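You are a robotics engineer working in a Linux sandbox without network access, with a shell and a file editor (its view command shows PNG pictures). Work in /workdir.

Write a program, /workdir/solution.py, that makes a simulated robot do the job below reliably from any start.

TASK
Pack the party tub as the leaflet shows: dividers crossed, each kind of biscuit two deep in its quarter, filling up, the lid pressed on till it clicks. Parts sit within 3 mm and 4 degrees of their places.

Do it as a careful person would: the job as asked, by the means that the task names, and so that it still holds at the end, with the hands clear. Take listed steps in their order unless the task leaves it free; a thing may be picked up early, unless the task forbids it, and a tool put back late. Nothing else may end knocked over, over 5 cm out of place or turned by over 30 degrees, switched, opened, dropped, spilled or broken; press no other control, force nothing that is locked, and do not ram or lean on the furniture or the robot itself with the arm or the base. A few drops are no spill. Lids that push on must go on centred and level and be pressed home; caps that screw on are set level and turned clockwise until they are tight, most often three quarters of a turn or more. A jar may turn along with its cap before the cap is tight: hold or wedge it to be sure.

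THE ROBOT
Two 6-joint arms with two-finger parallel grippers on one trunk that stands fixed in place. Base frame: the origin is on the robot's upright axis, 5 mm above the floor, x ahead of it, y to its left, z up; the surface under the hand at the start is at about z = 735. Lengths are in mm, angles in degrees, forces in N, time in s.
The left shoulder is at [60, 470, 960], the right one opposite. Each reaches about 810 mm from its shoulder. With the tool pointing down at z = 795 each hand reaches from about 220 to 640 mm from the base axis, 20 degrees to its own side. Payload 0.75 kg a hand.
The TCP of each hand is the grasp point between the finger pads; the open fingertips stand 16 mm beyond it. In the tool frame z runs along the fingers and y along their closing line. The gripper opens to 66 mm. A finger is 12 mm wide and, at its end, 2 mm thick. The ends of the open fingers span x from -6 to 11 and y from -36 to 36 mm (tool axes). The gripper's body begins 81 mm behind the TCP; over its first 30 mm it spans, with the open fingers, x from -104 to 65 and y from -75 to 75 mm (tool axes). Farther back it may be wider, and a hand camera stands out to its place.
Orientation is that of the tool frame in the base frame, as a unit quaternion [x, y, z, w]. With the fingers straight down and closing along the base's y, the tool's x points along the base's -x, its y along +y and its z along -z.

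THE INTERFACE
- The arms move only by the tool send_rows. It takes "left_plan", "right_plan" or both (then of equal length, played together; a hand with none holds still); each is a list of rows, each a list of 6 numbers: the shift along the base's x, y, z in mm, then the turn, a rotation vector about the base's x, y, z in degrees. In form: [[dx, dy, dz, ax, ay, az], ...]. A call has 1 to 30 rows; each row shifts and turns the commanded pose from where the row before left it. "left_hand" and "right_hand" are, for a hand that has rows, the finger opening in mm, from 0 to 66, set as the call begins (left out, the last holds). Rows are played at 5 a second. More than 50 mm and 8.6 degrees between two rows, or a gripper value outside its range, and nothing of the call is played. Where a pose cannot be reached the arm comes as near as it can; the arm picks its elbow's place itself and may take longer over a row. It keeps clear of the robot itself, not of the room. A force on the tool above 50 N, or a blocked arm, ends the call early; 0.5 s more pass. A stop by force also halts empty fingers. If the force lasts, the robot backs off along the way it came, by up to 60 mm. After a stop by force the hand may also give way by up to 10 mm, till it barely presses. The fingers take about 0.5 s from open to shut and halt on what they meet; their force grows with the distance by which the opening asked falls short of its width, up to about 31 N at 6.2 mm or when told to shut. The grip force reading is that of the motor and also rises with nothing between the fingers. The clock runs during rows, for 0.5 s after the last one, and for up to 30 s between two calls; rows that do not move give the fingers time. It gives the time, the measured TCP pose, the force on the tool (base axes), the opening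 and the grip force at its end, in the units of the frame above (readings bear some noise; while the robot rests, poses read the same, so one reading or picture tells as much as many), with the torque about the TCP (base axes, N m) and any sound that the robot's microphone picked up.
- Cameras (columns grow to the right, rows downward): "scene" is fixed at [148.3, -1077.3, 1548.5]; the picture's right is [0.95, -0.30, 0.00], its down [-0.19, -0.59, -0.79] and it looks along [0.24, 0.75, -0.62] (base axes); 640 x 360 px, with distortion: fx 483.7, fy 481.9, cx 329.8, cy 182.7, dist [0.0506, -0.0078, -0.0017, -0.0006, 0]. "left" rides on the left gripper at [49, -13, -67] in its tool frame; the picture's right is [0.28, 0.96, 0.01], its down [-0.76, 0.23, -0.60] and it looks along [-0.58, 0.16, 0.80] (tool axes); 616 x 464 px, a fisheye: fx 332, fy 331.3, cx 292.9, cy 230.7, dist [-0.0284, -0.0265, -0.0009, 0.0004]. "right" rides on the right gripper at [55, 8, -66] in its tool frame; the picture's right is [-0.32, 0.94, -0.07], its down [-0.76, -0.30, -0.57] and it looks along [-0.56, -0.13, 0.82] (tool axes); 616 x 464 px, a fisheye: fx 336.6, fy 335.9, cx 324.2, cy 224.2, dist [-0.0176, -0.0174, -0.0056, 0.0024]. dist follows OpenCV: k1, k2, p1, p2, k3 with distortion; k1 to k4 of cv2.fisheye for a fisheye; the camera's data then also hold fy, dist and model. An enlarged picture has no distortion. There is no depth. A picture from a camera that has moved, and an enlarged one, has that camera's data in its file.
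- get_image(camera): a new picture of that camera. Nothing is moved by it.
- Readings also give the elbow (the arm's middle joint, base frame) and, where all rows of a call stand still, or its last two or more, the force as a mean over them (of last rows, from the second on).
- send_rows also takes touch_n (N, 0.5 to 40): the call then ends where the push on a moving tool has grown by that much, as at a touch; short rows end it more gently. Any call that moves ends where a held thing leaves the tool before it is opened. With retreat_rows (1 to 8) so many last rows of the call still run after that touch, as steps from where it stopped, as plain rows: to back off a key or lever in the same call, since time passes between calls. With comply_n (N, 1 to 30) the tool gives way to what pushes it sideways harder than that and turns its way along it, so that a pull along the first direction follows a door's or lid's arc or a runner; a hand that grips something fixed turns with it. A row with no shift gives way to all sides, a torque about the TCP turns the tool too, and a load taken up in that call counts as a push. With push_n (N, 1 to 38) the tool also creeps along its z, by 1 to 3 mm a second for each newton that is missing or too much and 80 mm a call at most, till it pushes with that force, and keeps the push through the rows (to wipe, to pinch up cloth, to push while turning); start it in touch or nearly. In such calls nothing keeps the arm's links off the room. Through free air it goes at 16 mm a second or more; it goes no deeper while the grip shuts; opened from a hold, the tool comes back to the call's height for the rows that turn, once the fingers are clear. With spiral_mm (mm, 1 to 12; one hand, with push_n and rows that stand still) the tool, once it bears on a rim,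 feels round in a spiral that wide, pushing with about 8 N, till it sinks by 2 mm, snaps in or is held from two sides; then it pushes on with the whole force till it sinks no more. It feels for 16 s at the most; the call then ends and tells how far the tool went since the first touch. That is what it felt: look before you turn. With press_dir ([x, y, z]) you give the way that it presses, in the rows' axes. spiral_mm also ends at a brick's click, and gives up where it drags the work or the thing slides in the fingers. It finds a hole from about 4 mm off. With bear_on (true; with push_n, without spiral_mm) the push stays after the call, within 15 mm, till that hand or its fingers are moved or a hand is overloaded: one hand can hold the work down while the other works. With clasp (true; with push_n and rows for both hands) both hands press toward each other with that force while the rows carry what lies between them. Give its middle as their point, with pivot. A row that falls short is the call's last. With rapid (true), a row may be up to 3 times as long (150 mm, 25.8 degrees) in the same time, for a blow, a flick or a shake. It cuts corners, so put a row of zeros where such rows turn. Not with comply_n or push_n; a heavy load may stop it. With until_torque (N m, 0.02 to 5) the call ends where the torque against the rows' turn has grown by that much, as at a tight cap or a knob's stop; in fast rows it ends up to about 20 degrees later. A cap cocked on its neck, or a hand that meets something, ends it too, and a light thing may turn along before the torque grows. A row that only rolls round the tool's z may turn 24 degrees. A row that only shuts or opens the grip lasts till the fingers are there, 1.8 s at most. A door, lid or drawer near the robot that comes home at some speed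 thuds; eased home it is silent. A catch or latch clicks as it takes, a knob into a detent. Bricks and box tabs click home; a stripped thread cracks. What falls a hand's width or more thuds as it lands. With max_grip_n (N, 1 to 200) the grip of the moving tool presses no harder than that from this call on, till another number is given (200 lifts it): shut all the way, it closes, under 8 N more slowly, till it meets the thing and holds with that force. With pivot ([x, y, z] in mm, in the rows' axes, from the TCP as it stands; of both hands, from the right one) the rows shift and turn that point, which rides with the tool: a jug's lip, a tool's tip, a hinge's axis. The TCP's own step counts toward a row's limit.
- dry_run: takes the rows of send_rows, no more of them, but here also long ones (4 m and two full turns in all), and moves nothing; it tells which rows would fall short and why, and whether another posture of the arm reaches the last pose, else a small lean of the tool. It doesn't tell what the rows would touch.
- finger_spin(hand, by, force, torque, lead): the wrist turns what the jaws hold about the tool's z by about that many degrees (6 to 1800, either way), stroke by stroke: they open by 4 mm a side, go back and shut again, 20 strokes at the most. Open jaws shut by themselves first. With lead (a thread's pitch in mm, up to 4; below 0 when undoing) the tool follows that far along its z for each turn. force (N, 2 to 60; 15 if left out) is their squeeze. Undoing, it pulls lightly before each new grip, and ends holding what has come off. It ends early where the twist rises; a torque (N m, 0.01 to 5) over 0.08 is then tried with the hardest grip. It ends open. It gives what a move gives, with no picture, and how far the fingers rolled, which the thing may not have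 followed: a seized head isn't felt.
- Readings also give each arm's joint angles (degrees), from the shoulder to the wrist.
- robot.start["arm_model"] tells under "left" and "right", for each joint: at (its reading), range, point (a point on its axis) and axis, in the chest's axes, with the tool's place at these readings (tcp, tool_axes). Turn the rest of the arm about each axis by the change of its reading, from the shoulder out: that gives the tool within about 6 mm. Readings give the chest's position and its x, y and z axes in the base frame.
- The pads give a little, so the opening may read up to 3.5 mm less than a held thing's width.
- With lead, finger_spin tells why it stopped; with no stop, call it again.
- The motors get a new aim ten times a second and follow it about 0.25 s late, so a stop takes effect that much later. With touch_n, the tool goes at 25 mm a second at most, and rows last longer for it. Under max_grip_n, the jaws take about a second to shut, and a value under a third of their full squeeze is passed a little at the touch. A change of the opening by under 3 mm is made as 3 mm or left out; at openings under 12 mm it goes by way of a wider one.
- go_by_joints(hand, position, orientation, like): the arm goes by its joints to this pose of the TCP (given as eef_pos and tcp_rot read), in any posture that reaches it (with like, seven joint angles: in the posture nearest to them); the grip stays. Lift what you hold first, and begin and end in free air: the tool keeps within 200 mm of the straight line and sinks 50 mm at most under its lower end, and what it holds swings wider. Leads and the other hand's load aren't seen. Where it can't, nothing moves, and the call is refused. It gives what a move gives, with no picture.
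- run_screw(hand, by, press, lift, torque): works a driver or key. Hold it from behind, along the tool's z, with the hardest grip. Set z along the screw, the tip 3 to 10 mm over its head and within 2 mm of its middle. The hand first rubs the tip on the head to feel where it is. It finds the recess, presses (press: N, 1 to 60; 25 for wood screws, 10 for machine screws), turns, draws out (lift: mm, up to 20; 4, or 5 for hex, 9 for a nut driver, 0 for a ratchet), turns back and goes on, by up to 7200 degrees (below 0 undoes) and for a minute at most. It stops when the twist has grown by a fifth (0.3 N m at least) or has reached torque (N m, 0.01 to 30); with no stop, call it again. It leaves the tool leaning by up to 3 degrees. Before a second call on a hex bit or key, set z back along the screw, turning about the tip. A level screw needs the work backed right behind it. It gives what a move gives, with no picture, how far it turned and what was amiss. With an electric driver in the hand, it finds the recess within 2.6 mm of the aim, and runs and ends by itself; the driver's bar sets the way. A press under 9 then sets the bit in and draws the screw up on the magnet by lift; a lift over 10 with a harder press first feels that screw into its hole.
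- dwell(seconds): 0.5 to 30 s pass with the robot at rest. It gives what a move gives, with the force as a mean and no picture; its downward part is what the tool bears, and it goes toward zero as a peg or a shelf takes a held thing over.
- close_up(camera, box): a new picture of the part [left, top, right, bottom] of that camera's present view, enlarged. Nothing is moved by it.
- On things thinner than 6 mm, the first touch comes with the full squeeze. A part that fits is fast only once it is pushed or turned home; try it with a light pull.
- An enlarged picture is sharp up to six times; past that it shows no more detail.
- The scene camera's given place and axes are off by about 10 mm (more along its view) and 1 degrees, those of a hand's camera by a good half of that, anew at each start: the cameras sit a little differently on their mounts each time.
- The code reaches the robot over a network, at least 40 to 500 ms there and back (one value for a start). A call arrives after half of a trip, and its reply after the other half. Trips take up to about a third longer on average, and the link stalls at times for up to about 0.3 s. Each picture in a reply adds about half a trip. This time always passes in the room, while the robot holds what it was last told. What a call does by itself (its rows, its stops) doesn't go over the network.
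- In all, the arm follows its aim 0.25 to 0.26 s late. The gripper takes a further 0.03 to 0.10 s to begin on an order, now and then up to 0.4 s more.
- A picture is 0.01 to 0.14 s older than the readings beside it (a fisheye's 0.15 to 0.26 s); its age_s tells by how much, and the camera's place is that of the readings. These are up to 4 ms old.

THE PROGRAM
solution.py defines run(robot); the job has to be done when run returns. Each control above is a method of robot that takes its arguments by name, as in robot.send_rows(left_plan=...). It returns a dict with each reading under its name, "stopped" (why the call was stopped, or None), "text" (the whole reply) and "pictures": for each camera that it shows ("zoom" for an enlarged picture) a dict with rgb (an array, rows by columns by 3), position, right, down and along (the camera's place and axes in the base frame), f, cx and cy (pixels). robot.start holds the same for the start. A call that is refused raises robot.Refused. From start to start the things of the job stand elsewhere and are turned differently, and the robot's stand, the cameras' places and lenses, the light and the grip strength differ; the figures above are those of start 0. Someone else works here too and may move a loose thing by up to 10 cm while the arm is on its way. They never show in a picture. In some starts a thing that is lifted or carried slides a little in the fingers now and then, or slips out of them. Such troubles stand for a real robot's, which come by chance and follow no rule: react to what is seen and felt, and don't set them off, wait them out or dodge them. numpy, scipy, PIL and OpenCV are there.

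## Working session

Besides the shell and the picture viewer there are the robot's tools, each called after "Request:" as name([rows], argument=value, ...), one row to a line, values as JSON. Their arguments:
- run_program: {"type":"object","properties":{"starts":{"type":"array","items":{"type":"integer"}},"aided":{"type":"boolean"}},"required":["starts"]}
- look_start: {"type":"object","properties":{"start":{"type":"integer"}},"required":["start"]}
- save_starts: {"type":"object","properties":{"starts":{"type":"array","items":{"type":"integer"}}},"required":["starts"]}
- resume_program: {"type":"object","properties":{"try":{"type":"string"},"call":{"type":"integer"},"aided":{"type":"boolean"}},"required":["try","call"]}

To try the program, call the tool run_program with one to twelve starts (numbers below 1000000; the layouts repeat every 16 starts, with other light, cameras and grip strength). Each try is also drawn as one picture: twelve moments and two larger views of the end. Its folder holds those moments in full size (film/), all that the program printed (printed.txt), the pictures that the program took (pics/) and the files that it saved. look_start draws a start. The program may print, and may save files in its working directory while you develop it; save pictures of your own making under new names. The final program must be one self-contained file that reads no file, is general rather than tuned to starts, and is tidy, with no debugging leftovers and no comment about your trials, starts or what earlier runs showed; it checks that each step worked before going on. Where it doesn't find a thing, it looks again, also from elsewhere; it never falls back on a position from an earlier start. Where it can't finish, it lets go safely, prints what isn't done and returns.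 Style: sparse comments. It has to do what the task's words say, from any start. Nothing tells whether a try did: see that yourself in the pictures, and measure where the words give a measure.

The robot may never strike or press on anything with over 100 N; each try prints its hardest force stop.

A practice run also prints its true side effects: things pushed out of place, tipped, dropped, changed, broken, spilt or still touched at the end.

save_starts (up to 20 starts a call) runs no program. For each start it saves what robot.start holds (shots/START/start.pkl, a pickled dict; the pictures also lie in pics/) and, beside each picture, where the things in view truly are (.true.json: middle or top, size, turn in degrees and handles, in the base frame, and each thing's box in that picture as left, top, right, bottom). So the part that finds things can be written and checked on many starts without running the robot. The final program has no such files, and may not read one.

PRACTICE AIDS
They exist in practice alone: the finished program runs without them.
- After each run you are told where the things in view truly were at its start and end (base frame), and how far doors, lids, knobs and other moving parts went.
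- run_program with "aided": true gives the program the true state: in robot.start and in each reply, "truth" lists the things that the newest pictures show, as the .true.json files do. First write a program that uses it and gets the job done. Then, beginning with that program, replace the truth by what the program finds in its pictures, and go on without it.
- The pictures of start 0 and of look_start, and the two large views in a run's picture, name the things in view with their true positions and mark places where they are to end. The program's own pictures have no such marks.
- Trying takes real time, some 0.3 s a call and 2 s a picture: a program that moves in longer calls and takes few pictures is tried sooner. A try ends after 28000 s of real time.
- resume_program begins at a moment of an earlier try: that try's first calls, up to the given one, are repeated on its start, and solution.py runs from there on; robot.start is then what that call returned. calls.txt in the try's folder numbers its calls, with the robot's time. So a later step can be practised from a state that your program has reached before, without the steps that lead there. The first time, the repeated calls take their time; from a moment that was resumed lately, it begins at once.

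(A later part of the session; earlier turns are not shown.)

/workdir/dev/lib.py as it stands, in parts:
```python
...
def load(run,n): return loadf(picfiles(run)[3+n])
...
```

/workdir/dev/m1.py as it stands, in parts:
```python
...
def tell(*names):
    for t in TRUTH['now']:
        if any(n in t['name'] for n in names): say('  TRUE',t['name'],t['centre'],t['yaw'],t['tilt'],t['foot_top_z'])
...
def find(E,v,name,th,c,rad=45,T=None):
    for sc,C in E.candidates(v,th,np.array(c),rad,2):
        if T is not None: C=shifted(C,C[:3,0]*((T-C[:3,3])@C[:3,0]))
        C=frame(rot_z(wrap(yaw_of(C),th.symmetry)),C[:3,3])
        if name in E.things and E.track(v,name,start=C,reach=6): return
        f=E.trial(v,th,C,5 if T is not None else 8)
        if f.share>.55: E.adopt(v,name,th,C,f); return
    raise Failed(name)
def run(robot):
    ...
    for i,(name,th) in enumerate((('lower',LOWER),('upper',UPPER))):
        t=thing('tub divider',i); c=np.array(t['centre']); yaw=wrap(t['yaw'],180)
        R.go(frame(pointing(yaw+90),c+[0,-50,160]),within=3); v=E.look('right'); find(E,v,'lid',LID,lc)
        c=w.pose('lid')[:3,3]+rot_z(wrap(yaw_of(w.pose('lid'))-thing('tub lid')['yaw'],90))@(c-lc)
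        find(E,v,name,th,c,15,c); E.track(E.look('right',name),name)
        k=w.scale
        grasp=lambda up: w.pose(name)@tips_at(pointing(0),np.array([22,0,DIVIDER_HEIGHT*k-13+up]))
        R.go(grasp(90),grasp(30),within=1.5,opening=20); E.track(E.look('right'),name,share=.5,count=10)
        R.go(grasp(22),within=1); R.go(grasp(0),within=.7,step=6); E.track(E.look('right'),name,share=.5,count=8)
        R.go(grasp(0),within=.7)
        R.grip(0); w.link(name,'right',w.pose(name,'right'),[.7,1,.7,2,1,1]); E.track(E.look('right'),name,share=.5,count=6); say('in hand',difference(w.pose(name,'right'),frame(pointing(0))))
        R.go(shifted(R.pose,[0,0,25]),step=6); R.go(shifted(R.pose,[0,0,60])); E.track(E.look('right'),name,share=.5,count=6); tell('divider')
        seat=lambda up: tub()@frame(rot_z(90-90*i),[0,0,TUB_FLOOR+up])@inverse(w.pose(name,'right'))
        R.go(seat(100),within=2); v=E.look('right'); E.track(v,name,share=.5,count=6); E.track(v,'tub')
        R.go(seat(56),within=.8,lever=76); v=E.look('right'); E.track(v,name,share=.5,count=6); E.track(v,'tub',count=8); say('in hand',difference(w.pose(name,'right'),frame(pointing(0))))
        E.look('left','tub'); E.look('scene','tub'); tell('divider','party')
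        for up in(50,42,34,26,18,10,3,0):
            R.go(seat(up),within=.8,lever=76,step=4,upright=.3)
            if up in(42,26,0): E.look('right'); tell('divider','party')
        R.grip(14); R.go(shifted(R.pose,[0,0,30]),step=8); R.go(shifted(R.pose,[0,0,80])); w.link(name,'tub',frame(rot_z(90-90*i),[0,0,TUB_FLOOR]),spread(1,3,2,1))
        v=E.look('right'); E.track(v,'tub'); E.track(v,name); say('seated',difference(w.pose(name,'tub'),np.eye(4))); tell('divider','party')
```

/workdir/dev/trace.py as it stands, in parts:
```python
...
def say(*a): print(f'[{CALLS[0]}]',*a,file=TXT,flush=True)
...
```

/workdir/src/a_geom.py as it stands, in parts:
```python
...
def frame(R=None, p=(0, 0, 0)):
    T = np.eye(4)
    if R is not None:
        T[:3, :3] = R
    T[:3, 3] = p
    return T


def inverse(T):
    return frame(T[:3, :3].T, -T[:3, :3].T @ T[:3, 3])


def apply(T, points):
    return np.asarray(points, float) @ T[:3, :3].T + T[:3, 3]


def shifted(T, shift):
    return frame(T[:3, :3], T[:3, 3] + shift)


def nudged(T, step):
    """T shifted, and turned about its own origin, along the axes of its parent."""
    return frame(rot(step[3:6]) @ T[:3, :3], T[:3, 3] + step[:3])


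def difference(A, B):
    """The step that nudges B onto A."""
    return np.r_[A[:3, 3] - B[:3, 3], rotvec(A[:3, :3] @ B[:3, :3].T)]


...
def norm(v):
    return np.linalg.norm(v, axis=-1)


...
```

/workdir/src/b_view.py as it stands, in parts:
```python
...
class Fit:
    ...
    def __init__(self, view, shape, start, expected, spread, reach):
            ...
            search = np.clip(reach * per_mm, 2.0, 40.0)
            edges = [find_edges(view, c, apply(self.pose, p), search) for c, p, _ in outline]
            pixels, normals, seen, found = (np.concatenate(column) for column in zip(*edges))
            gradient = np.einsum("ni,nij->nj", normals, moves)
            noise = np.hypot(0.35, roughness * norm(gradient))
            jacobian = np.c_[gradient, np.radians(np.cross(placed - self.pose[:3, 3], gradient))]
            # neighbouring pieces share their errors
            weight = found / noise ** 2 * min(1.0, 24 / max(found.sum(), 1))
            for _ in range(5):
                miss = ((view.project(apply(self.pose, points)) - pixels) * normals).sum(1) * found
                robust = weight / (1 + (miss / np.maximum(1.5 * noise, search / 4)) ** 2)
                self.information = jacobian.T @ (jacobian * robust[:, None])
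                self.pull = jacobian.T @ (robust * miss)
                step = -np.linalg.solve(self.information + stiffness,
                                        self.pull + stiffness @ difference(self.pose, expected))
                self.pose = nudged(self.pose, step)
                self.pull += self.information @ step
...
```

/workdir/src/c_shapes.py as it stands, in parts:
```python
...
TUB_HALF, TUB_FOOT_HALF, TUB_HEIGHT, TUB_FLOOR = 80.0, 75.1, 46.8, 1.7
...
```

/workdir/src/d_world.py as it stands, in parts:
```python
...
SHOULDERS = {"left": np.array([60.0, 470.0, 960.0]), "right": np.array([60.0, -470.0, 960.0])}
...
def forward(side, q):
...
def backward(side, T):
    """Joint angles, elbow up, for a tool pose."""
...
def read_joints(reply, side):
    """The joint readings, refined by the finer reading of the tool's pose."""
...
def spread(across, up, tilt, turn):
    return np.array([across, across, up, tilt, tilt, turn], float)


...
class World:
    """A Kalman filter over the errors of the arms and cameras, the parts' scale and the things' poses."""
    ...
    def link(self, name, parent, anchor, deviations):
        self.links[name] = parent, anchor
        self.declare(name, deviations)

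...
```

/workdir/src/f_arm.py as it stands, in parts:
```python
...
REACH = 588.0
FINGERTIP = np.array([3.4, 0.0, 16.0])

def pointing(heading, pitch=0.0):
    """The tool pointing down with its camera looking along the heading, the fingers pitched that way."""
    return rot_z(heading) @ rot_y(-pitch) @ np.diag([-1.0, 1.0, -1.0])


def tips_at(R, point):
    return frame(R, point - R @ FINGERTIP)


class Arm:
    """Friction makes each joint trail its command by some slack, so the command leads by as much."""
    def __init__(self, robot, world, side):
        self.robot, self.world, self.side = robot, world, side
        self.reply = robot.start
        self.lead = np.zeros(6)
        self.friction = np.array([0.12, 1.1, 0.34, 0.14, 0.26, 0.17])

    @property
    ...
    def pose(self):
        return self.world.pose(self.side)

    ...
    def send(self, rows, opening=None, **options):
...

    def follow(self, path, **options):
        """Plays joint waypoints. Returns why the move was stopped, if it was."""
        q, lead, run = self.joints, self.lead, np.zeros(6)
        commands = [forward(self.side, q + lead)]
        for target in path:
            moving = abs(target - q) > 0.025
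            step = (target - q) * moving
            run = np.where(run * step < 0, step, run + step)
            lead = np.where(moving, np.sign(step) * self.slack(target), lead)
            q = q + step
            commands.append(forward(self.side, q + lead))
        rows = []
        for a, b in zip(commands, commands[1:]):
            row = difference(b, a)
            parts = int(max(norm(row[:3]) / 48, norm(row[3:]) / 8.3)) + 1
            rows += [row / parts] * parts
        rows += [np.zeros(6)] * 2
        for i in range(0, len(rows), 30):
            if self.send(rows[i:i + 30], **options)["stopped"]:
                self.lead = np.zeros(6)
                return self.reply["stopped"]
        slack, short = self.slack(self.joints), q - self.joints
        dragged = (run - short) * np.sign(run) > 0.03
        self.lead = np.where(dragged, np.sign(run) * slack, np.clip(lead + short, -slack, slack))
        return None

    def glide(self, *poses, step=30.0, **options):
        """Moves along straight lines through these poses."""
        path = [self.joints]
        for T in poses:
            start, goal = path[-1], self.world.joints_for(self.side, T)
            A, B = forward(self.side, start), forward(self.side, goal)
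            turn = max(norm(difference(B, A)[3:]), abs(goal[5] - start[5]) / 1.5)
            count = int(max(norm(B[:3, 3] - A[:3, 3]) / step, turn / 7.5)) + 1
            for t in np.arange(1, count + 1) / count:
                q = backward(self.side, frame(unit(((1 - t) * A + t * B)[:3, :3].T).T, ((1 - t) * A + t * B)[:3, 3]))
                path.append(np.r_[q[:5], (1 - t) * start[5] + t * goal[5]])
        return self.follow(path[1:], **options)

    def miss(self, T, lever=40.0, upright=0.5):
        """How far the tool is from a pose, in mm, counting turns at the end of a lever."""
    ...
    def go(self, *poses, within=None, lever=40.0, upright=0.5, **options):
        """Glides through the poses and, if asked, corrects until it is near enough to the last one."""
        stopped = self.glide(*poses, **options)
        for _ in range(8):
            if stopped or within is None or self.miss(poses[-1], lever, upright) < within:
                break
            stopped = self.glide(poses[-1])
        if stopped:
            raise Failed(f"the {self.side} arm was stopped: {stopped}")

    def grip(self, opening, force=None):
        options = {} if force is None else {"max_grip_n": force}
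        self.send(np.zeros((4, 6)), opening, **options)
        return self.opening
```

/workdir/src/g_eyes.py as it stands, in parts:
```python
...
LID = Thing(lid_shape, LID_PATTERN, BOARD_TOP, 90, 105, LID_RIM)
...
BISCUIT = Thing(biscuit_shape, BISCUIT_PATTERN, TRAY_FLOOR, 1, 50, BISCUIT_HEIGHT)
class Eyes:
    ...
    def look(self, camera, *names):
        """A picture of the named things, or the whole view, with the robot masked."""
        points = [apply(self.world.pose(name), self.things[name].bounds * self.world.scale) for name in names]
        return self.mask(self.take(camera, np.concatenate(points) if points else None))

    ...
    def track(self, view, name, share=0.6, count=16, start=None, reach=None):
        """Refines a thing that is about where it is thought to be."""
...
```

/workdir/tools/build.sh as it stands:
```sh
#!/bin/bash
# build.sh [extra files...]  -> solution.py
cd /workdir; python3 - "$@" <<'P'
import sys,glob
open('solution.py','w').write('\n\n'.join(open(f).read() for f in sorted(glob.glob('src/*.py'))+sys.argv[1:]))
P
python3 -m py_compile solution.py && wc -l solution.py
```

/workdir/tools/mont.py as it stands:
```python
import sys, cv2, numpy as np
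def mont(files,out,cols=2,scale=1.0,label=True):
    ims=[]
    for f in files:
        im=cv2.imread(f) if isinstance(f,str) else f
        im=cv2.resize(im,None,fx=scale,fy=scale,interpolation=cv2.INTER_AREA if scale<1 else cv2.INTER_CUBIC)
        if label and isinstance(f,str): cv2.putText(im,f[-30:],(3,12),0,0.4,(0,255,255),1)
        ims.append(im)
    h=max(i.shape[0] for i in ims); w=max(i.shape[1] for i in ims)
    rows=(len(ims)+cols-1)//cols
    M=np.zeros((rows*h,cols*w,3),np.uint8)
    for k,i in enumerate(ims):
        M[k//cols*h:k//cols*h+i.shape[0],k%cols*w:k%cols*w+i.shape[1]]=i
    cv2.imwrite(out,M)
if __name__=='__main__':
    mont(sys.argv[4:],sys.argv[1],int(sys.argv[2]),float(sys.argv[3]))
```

View /workdir/view/a.png

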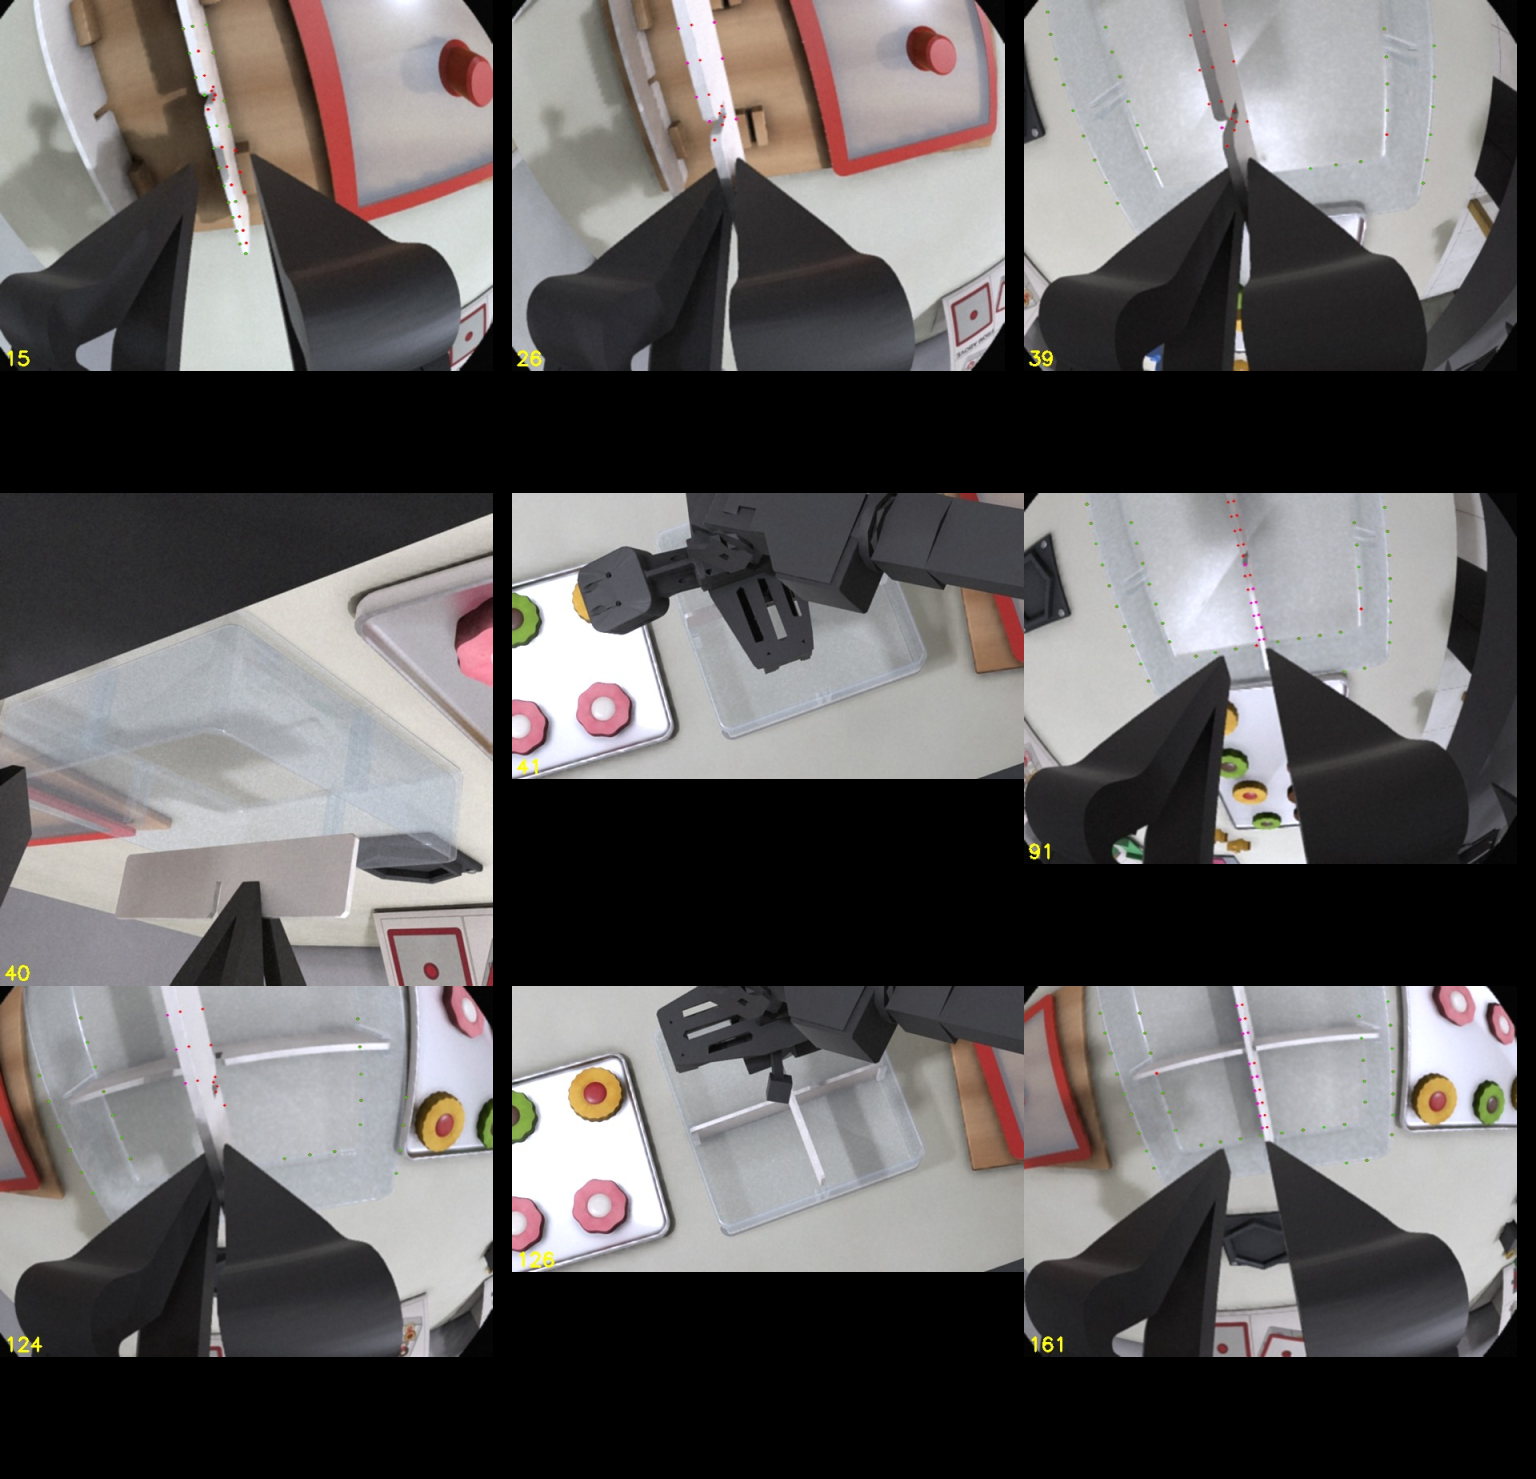

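```bash
cd /workdir && cat > dev/s1.py <<'E'
from lib import *
L=pickle.load(open(f'runs/{sys.argv[1]}/log.pkl','rb')); h='right'; q=read_joints(L[0][2],h)
for i,(n,k,r) in enumerate(L):
    if n!='send_rows' or h+'_plan' not in k: continue
    T=forward(h,q)
    for row in k[h+'_plan']: T=nudged(T,np.array(row))
    dc=backward(h,T)-q; q2=read_joints(r,h)
    if int(sys.argv[2])<=i<=int(sys.argv[3]): print(i,' | '.join(f'{a:5.2f} {b:5.2f}' for a,b in zip(dc,q2-q)))
    q=q2
E
python3 dev/s1.py 010_start12 30 38;python3 dev/s1.py 010_start12 115 123; python3 dev/s1.py 010_start12 56 70
```

```text
30 -0.00  0.21 |  3.73  3.84 |  3.68  2.78 |  0.45  0.02 | -7.42 -6.88 |  0.05  0.44
31 -0.24 -0.06 | -0.01  0.03 | -0.00  0.06 |  0.15  0.38 |  0.63  0.15 | -0.73 -0.29
32 -0.15 -0.08 | -1.97 -0.06 | -0.77  0.07 | -0.52 -0.31 | -0.56 -0.34 | -0.10 -0.43
33 -0.08 -0.10 |  2.18  0.04 | -0.21 -0.07 |  0.38  0.24 |  0.83  0.56 |  0.64  0.40
34  0.27 -0.00 |  0.01  0.23 | -0.05 -0.54 | -0.44 -0.12 | -0.78  0.01 | -0.42 -0.20
35  0.04  0.07 | -2.07  0.03 |  1.12  0.29 | -0.05 -0.30 | -0.23 -0.28 |  0.47  0.09
36 -0.27 -0.01 | -0.28 -0.20 |  0.20  0.50 |  0.54  0.38 | -0.00 -0.21 |  0.03 -0.02
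37  0.00  0.02 | -0.09 -0.15 | -0.98 -0.13 | -0.42 -0.36 |  0.55  0.31 |  0.07  0.55
38 -0.04 -0.13 |  2.20  0.04 | -0.28 -0.27 |  0.50  0.56 | -0.55 -0.53 | -0.83 -0.69
115  0.01  0.01 |  5.86  2.70 |  3.15  3.60 | -0.34  0.18 | -6.33 -7.01 | -0.13 -0.48
116 -0.25 -0.08 |  0.86  1.06 | -1.46 -0.84 | -0.20 -0.44 |  1.07  0.99 |  0.66  0.49
117  0.29  0.11 | -2.25  0.01 |  0.68  0.01 |  0.54  0.39 | -0.92 -0.50 | -0.52 -0.31
118 -0.30 -0.11 | -0.23 -0.18 |  0.06  0.03 | -0.40 -0.30 |  0.59  0.22 |  0.46  0.50
119  0.29  0.06 | -0.04 -0.12 |  0.03  0.02 |  0.44  0.40 | -0.66 -0.38 | -0.72 -0.88
120 -0.00  0.08 |  2.19 -0.01 | -0.07  0.28 | -0.50 -0.38 |  0.78 -0.01 |  0.83  0.84
121 -0.25 -0.07 |  0.10  0.01 | -0.69 -0.21 |  0.45  0.40 |  0.25  0.81 | -0.68 -0.36
122 -0.00 -0.02 |  0.08  0.01 | -0.06 -0.06 | -0.52 -0.38 | -1.09 -0.90 | -0.00 -0.28
123  0.00 -0.01 |  0.06  0.02 |  0.00 -0.01 |  0.42  0.17 |  0.86  0.17 |  0.36  0.06
56  0.42  0.12 |  2.91  0.37 |  0.11  0.47 | -0.74 -0.41 | -1.67 -1.44 |  0.83  0.46
57  0.06  0.20 |  0.44  0.31 | -0.95 -0.01 | -0.06 -0.59 |  0.75  0.12 |  0.00  0.49
58 -0.38 -0.21 |  0.12  0.20 | -0.26 -0.32 |  0.81  1.02 |  0.12  0.23 | -0.46 -0.29
59  0.30  0.04 | -2.11 -0.01 |  0.68 -0.04 | -0.76 -0.70 | -0.61  0.08 | -0.20 -0.10
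60  0.03  0.17 | -0.07  0.03 |  0.09 -0.03 |  0.50  0.27 | -0.19 -0.23 | -0.09 -0.12
61 -0.39 -0.19 | -0.09 -0.04 |  0.12  0.22 | -0.33 -0.20 |  0.56  0.04 |  0.38  0.04
62  0.29 -0.02 | -0.07  0.00 | -0.77 -0.01 |  0.42  0.09 | -0.00  0.03 | -0.01  0.06
63  0.07  0.04 | -0.07  0.03 | -0.09 -0.29 |  0.05  0.42 | -0.51 -0.04 | -0.33 -0.49
64  0.02  0.04 | -0.06 -0.21 |  0.86  0.30 | -0.64 -0.55 | -0.01 -0.40 |  0.77  0.39
65 -0.00  0.10 |  3.19  0.62 | -0.11  0.30 |  0.47  0.06 | -1.00 -1.12 |  0.02  0.41
66 -0.26 -0.05 |  0.45  0.55 | -0.66 -0.01 |  0.13  0.32 |  0.99  0.81 | -0.73 -0.28
67 -0.06 -0.05 | -2.11 -0.01 | -0.34 -0.48 | -0.48 -0.41 | -0.84 -0.29 | -0.10 -0.29
68 -0.01 -0.01 | -0.07 -0.00 |  0.87  0.09 |  0.52  0.29 | -0.06 -0.21 |  0.50  0.30
69  0.00 -0.05 | -0.09  0.00 |  0.11  0.13 | -0.37 -0.13 |  0.67  0.25 | -0.43 -0.12
70  0.23  0.10 | -0.10 -0.00 |  0.00  0.00 |  0.33 -0.06 | -0.61 -0.14 | -0.01  0.12
```

```bash
cd /workdir && cat > dev/m2.py <<'E'
def run(robot):
    w=World(robot.start); R=Arm(robot,w,'right'); out={}
    for tag,n,still,size in(('one',1,2,.5),('five',5,2,.5),('nostill',2,0,.5),('tiny',1,2,.02),('mid',1,2,.15),('longstill',1,8,.5)):
        R.go(frame(pointing(20),[360,-200,900]))
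        d=np.array([1,1,-1,.3,.5,1.]); d[3]=.7
        R.follow([R.joints+d*1.5]); c=R.joints+R.lead; E=[]
        for i in range(30):
            cs=[c+d*size*j/n for j in range(n+1)]; c=cs[-1]
            R.send([difference(forward('right',b),forward('right',a)) for a,b in zip(cs,cs[1:])]+[np.zeros(6)]*still)
            E.append(np.r_[R.joints-c,difference(forward('right',R.joints+R.lead),forward('right',c))])
        out[tag]=np.array(E)
    pickle.dump(out,open('noise.pkl','wb'))
E
tools/build.sh dev/m2.py dev/trace.py
```

```text
862 solution.py
```

Request:
run_program(starts=[12], aided=true)

```text
start 12: the program ran to its end; ended at 328 s after 192 calls; force stops 0; side effects: none; picture: runs/011_start12/film.png
truly, at the start (base frame, mm): party tub middle [360.0, -156.0, 758.0], turned -89.0 degrees; tub divider middle [311.0, -524.0, 760.0], turned 169.0 degrees; tub divider middle [300.0, -581.0, 760.0], turned 169.0 degrees; chocolate biscuit middle [341.0, 194.0, 744.0], turned 145.0 degrees; chocolate biscuit middle [344.0, 134.0, 744.0], turned 177.0 degrees; pandan biscuit middle [404.0, 207.0, 744.0], turned -132.0 degrees; pandan biscuit middle [422.0, 56.0, 744.0], turned 56.0 degrees; strawberry biscuit middle [338.0, 75.0, 744.0], turned -72.0 degrees; strawberry biscuit middle [330.0, 9.0, 744.0], turned -158.0 degrees; butter biscuit middle [412.0, 120.0, 744.0], turned 60.0 degrees; butter biscuit middle [418.0, -15.0, 744.0], turned -55.0 degrees; tub lid middle [336.0, -399.0, 759.0], turned 87.0 degrees; biscuit tray middle [376.0, 99.0, 738.0], turned -93.0 degrees; lower bearing block middle [504.0, 265.0, 743.0], turned -71.0 degrees; lower bearing block middle [473.0, 314.0, 743.0], turned -60.0 degrees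; middle bearing block middle [568.0, 205.0, 754.0], turned -100.0 degrees
truly, at the end (base frame, mm): party tub middle [360.0, -156.0, 758.0], turned -89.0 degrees; tub divider middle [311.0, -524.0, 760.0], turned 169.0 degrees; tub divider middle [300.0, -581.0, 760.0], turned 169.0 degrees; chocolate biscuit middle [341.0, 194.0, 744.0], turned 145.0 degrees; chocolate biscuit middle [344.0, 134.0, 744.0], turned 177.0 degrees; pandan biscuit middle [404.0, 207.0, 744.0], turned -132.0 degrees; pandan biscuit middle [422.0, 56.0, 744.0], turned 56.0 degrees; strawberry biscuit middle [338.0, 75.0, 744.0], turned -72.0 degrees; strawberry biscuit middle [330.0, 9.0, 744.0], turned -158.0 degrees; butter biscuit middle [412.0, 120.0, 744.0], turned 60.0 degrees; butter biscuit middle [418.0, -15.0, 744.0], turned -55.0 degrees; tub lid middle [336.0, -399.0, 759.0], turned 87.0 degrees; biscuit tray middle [376.0, 99.0, 738.0], turned -93.0 degrees; lower bearing block middle [504.0, 265.0, 743.0], turned -71.0 degrees; lower bearing block middle [473.0, 314.0, 743.0], turned -60.0 degrees; middle bearing block middle [568.0, 205.0, 754.0], turned -100.0 degrees
```

```bash
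cd /workdir && cat > dev/s2.py <<'E'
from lib import *
o=pickle.load(open('runs/011_start12/noise.pkl','rb'))
for t,E in o.items():
    print(t)
    for lag in(1,2,4,8): print('  lag',lag,(E[lag:]-E[:-lag]).std(0))
print(o['one'][:14,[0,1,2,3,4,5]].T)
print(np.corrcoef(np.diff(np.r_[o['one']],axis=0).T)[:6,:6])
E
python3 dev/s2.py
```

```text
one
  lag 1 [ 0.10  0.15  0.23  0.25  0.20  0.22  0.74  0.59  0.43  0.11  0.23  0.23]
  lag 2 [ 0.09  0.14  0.22  0.17  0.17  0.21  0.64  0.62  0.44  0.10  0.17  0.21]
  lag 4 [ 0.09  0.12  0.21  0.22  0.19  0.24  0.64  0.60  0.51  0.12  0.20  0.23]
  lag 8 [ 0.11  0.12  0.19  0.24  0.19  0.24  0.66  0.51  0.38  0.13  0.23  0.19]
five
  lag 1 [ 0.11  0.18  0.27  0.23  0.21  0.29  0.63  0.70  0.43  0.15  0.20  0.25]
  lag 2 [ 0.11  0.12  0.18  0.21  0.15  0.26  0.64  0.56  0.44  0.13  0.19  0.21]
  lag 4 [ 0.11  0.15  0.24  0.19  0.20  0.24  0.66  0.78  0.47  0.13  0.17  0.26]
  lag 8 [ 0.10  0.18  0.27  0.19  0.22  0.27  0.66  0.86  0.59  0.12  0.18  0.24]
nostill
  lag 1 [ 0.12  0.17  0.24  0.24  0.17  0.23  0.57  0.64  0.33  0.12  0.22  0.20]
  lag 2 [ 0.12  0.15  0.22  0.19  0.17  0.26  0.52  0.66  0.40  0.12  0.17  0.16]
  lag 4 [ 0.13  0.19  0.28  0.21  0.19  0.25  0.62  0.75  0.47  0.12  0.19  0.19]
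  lag 8 [ 0.14  0.12  0.19  0.22  0.17  0.22  0.45  0.57  0.41  0.12  0.20  0.13]
tiny
  lag 1 [ 0.05  0.05  0.09  0.03  0.09  0.07  0.23  0.35  0.17  0.03  0.06  0.07]
  lag 2 [ 0.06  0.07  0.12  0.04  0.12  0.09  0.30  0.44  0.25  0.04  0.08  0.10]
  lag 4 [ 0.07  0.09  0.15  0.05  0.17  0.13  0.38  0.48  0.32  0.06  0.12  0.15]
  lag 8 [ 0.07  0.11  0.13  0.08  0.21  0.14  0.34  0.36  0.37  0.08  0.18  0.20]
mid
  lag 1 [ 0.08  0.14  0.18  0.14  0.14  0.14  0.51  0.57  0.34  0.11  0.11  0.18]
  lag 2 [ 0.11  0.16  0.21  0.19  0.17  0.17  0.67  0.52  0.40  0.16  0.14  0.24]
  lag 4 [ 0.12  0.16  0.21  0.20  0.16  0.18  0.70  0.62  0.48  0.18  0.11  0.20]
  lag 8 [ 0.10  0.18  0.22  0.20  0.17  0.19  0.66  0.57  0.59  0.20  0.10  0.26]
longstill
  lag 1 [ 0.13  0.12  0.19  0.25  0.17  0.25  0.57  0.57  0.37  0.11  0.22  0.25]
  lag 2 [ 0.11  0.13  0.20  0.17  0.18  0.22  0.55  0.60  0.53  0.09  0.17  0.21]
  lag 4 [ 0.14  0.13  0.21  0.22  0.19  0.21  0.71  0.60  0.50  0.11  0.21  0.24]
  lag 8 [ 0.09  0.12  0.20  0.20  0.19  0.20  0.46  0.51  0.42  0.12  0.18  0.19]
[[-0.17 -0.14 -0.03 -0.17 -0.14 -0.16 -0.16 -0.23 -0.08 -0.16 -0.15 -0.16 -0.22 -0.21]
 [-1.03 -1.02 -1.22 -1.13 -1.26 -1.06 -1.09 -1.11 -1.19 -0.97 -1.12 -0.96 -1.24 -1.10]
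 [ 0.61  0.49  0.88  0.72  0.82  0.52  0.72  0.61  0.79  0.41  0.75  0.56  1.02  0.82]
 [-0.12 -0.33 -0.26 -0.41 -0.65 -0.25 -0.49 -0.29 -0.63 -0.34 -0.40 -0.66 -0.24 -0.56]
 [-0.53 -0.50 -0.72 -0.75 -0.71 -0.56 -0.74 -0.46 -0.72 -0.34 -0.57 -0.52 -0.82 -0.74]
 [-0.16 -0.24 -0.11 -0.43 -0.01 -0.22 -0.35 -0.21 -0.15 -0.13 -0.14 -0.16 -0.24 -0.34]]
[[ 1.00 -0.47  0.47 -0.58 -0.59  0.38]
 [-0.47  1.00 -0.93  0.33  0.77 -0.41]
 [ 0.47 -0.93  1.00 -0.30 -0.89  0.42]
 [-0.58  0.33 -0.30  1.00  0.51 -0.28]
 [-0.59  0.77 -0.89  0.51  1.00 -0.39]
 [ 0.38 -0.41  0.42 -0.28 -0.39  1.00]]
```

```bash
cd /workdir && python3 - <<'E'
s=open('/workdir/src/f_arm.py').read()
s=s.replace('''FINGERTIP =''','''TREMOR = np.array([0.08, 0.12, 0.16, 0.16, 0.15, 0.16])
FINGERTIP =''')
s=s.replace('''        self.lead = np.zeros(6)
        self.friction = np.array([0.12, 1.1, 0.34, 0.14, 0.26, 0.17])
''','''        self.command = self.joints
        self.friction = np.array([0.13, 1.15, 0.37, 0.15, 0.28, 0.18])
        # for each joint, the covariance of its command and its friction
        self.cov = np.array([np.diag([4.0, (0.2 * f) ** 2]) for f in self.friction])
''')
a=s.index('    def follow('); b=s.index('    def glide(')
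s=s[:a]+'''    def follow(self, path, **options):
        """Plays joint waypoints. Returns why the move was stopped, if it was."""
        q, run, commands = self.joints, np.zeros(6), [self.command]
        for target in path:
            step = target - q
            step *= (step * run > 0) | (abs(step) > 0.6 * TREMOR)
            run = np.where(run * step < 0, step, run + step)
            q = q + step
            commands.append(target + np.sign(run) * self.slack(target))
        rows = []
        for a, b in zip(commands, commands[1:]):
            row = difference(forward(self.side, b), forward(self.side, a))
            parts = int(max(norm(row[:3]) / 48, norm(row[3:]) / 8.3)) + 1
            rows += [row / parts] * parts
        rows += [np.zeros(6)] * 2
        for i in range(0, len(rows), 30):
            if self.send(rows[i:i + 30], **options)["stopped"]:
                self.forget_command()
                return self.reply["stopped"]
        self.command = commands[-1]
        self.learn(np.sign(run) * ((run + self.joints - q) * np.sign(run) > TREMOR))
        return None

    def learn(self, dragged):
        slack = self.slack(self.joints)
        lead = self.command - self.joints
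        for j in range(6):
            self.cov[j, 0, 0] += (0.2 * TREMOR[j]) ** 2
            way = dragged[j] or np.sign(lead[j]) * (abs(lead[j]) > slack[j])
            if way:
                effect = np.array([-1.0, way * slack[j] / self.friction[j]])
                gain = self.cov[j] @ effect / (effect @ self.cov[j] @ effect + TREMOR[j] ** 2)
                change = gain * (lead[j] - way * slack[j])
                self.command[j] += change[0]
                self.friction[j] = max(self.friction[j] + change[1], 0.02)
                self.cov[j] -= np.outer(gain, effect @ self.cov[j])

    def forget_command(self):
        self.command = self.joints
        self.cov[:, 0, 0] = 4.0

'''+s[b:]
s=s.replace("for _ in range(8):","for _ in range(5):")
open('/workdir/src/f_arm.py','w').write(s)

s=open('/workdir/dev/m1.py').read()
s=s.replace("within=.7","within=1.2").replace("within=.8","within=1.2").replace("within=1)","within=1.5)")
s=s.replace("for up in(50,42,34,26,18,10,3,0):","for up in(49,36,0):").replace("if up in(42,26,0): E.look('right'); tell('divider','party')","pass")
s+='''
    L.go(frame(pointing(0),[300,400,1000]))
    B=sorted([t for t in TRUTH['start'] if t['name'].endswith('biscuit')],key=lambda t:norm(np.array(t['centre'])-SHOULDERS['right']))
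    for i,t in enumerate(B[:3]):
        name=f'b{i}'; c=tub()[:3,3]+np.array(t['centre'])-tc; c[2]=tub()[2,3]
        R.go(tips_at(pointing(45,8),c+[0,0,90]),within=3,opening=56); find(E,E.look('right'),name,BISCUIT,c,25)
        g=lambda up: tips_at(pointing(45,8*(i==2)),w.pose(name)[:3,3]+[0,0,3+up])
        R.go(g(25),within=1.5); E.track(E.look('right'),name); R.go(g(0),within=1.3,upright=1,step=6); E.track(E.look('right'),name)
        R.grip(0,(5,8,12)[i]); R.grip(0,(5,8,12)[i]); w.link(name,'right',w.pose(name,'right'),spread(1.5,1,3,1)); E.track(E.look('right'),name)
        R.go(shifted(R.pose,[0,0,70])); E.track(E.look('right'),name); tell(t['name']); say('in hand',difference(w.pose(name,'right'),frame(pointing(0))))
        def seat(up):
            Rt=tub()[:3,:3]@pointing(45); return frame(Rt,apply(tub(),np.array([-38,-38+76*(i==2),TUB_FLOOR+12*(i==1)])*w.scale)+[0,0,up]-Rt@w.pose(name,'right')[:3,3])
        R.go(seat(65),within=1.5); v=E.look('right'); E.track(v,name); E.track(v,'tub',count=8)
        R.go(seat(8),within=1.5,step=10); R.go(seat(.5),within=1.2,step=3,upright=1); E.look('right'); tell(t['name'])
        R.grip(R.opening+8); R.go(shifted(R.pose,[0,0,20]),step=6);  R.go(shifted(R.pose,[0,0,70])); E.look('right'); tell(t['name'],'party')
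    name='lid'
    g=lambda up: w.pose(name)@tips_at(pointing(0),np.array([0,0,15+up]))
    R.go(g(120),within=2,opening=50); find(E,E.look('right','lid'),'lid',LID,w.pose('lid')[:3,3]); R.go(g(35),within=1.5); E.track(E.look('right'),name); R.go(g(0),within=1.2,step=6)
    R.grip(0,200); w.link(name,'right',w.pose(name,'right'),spread(1.5,1,2,2)); E.track(E.look('right'),name,count=8)
    R.go(shifted(R.pose,[0,0,90])); E.track(E.look('right'),name,count=8); tell('tub lid')
    seat=lambda up: tub()@frame(None,[0,0,TUB_HEIGHT*w.scale+up])@inverse(w.pose(name,'right'))
    R.go(seat(55),within=2); v=E.look('right'); E.track(v,name,count=8); E.track(v,'tub',count=8)
    L.go(T)
    R.go(seat(8),within=1.2,lever=80); v=E.look('right'); E.track(v,name,count=8); E.track(v,'tub',count=8); E.look('left','tub'); E.look('scene','tub'); tell('tub lid','party')
    for up in(2,-2,-5,-8):
        R.go(seat(up),step=2); E.look('left','tub'); tell('tub lid','party'); say(up,difference(w.pose('lid','tub'),np.eye(4)),R.reply['right_mean force'])
    for f in(8,15,25,35):
        r=R.send(np.zeros((10,6)),push_n=f); say(r['text']); E.look('left','tub'); tell('tub lid','party'); say(f,difference(w.pose('lid','tub'),np.eye(4)))
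    R.grip(50); R.forget_command(); R.go(shifted(R.pose,[0,0,100])); E.look('right'); tell('')
'''
open('/workdir/dev/m1.py','w').write(s)
E
tools/build.sh dev/m1.py dev/trace.py
```

```text
944 solution.py
```

Request:
run_program(starts=[12], aided=true)

```text
start 12: the program ran to its end; ended at 394 s after 265 calls; force stops 0; side effects: none; picture: runs/012_start12/film.png
truly, at the start (base frame, mm): party tub middle [360.0, -156.0, 758.0], turned -89.0 degrees; tub divider middle [311.0, -524.0, 760.0], turned 169.0 degrees; tub divider middle [300.0, -581.0, 760.0], turned 169.0 degrees; chocolate biscuit middle [341.0, 194.0, 744.0], turned 145.0 degrees; chocolate biscuit middle [344.0, 134.0, 744.0], turned 177.0 degrees; pandan biscuit middle [404.0, 207.0, 744.0], turned -132.0 degrees; pandan biscuit middle [422.0, 56.0, 744.0], turned 56.0 degrees; strawberry biscuit middle [338.0, 75.0, 744.0], turned -72.0 degrees; strawberry biscuit middle [330.0, 9.0, 744.0], turned -158.0 degrees; butter biscuit middle [412.0, 120.0, 744.0], turned 60.0 degrees; butter biscuit middle [418.0, -15.0, 744.0], turned -55.0 degrees; tub lid middle [336.0, -399.0, 759.0], turned 87.0 degrees; biscuit tray middle [376.0, 99.0, 738.0], turned -93.0 degrees; lower bearing block middle [504.0, 265.0, 743.0], turned -71.0 degrees; lower bearing block middle [473.0, 314.0, 743.0], turned -60.0 degrees; middle bearing block middle [568.0, 205.0, 754.0], turned -100.0 degrees
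truly, at the end (base frame, mm): party tub middle [360.0, -166.0, 758.0], turned -89.0 degrees; tub divider middle [360.0, -166.0, 756.0], turned -89.0 degrees; tub divider middle [360.0, -166.0, 756.0], turned -179.0 degrees; chocolate biscuit middle [341.0, 194.0, 744.0], turned 145.0 degrees; chocolate biscuit middle [344.0, 134.0, 744.0], turned 177.0 degrees; pandan biscuit middle [404.0, 207.0, 744.0], turned -133.0 degrees; pandan biscuit middle [422.0, 56.0, 744.0], turned 56.0 degrees; strawberry biscuit middle [321.0, -124.0, 744.0], turned -75.0 degrees; strawberry biscuit middle [321.0, -204.0, 743.0], turned -156.0 degrees; butter biscuit middle [412.0, 120.0, 744.0], turned 60.0 degrees; butter biscuit middle [322.0, -204.0, 755.0], turned -54.0 degrees; tub lid middle [360.0, -166.0, 793.0], turned 91.0 degrees; biscuit tray middle [376.0, 99.0, 738.0], turned -93.0 degrees; lid board middle [325.0, -452.0, 744.0], turned -101.0 degrees; lower bearing block middle [504.0, 265.0, 743.0], turned -71.0 degrees; lower bearing block middle [473.0, 314.0, 743.0], turned -60.0 degrees
```

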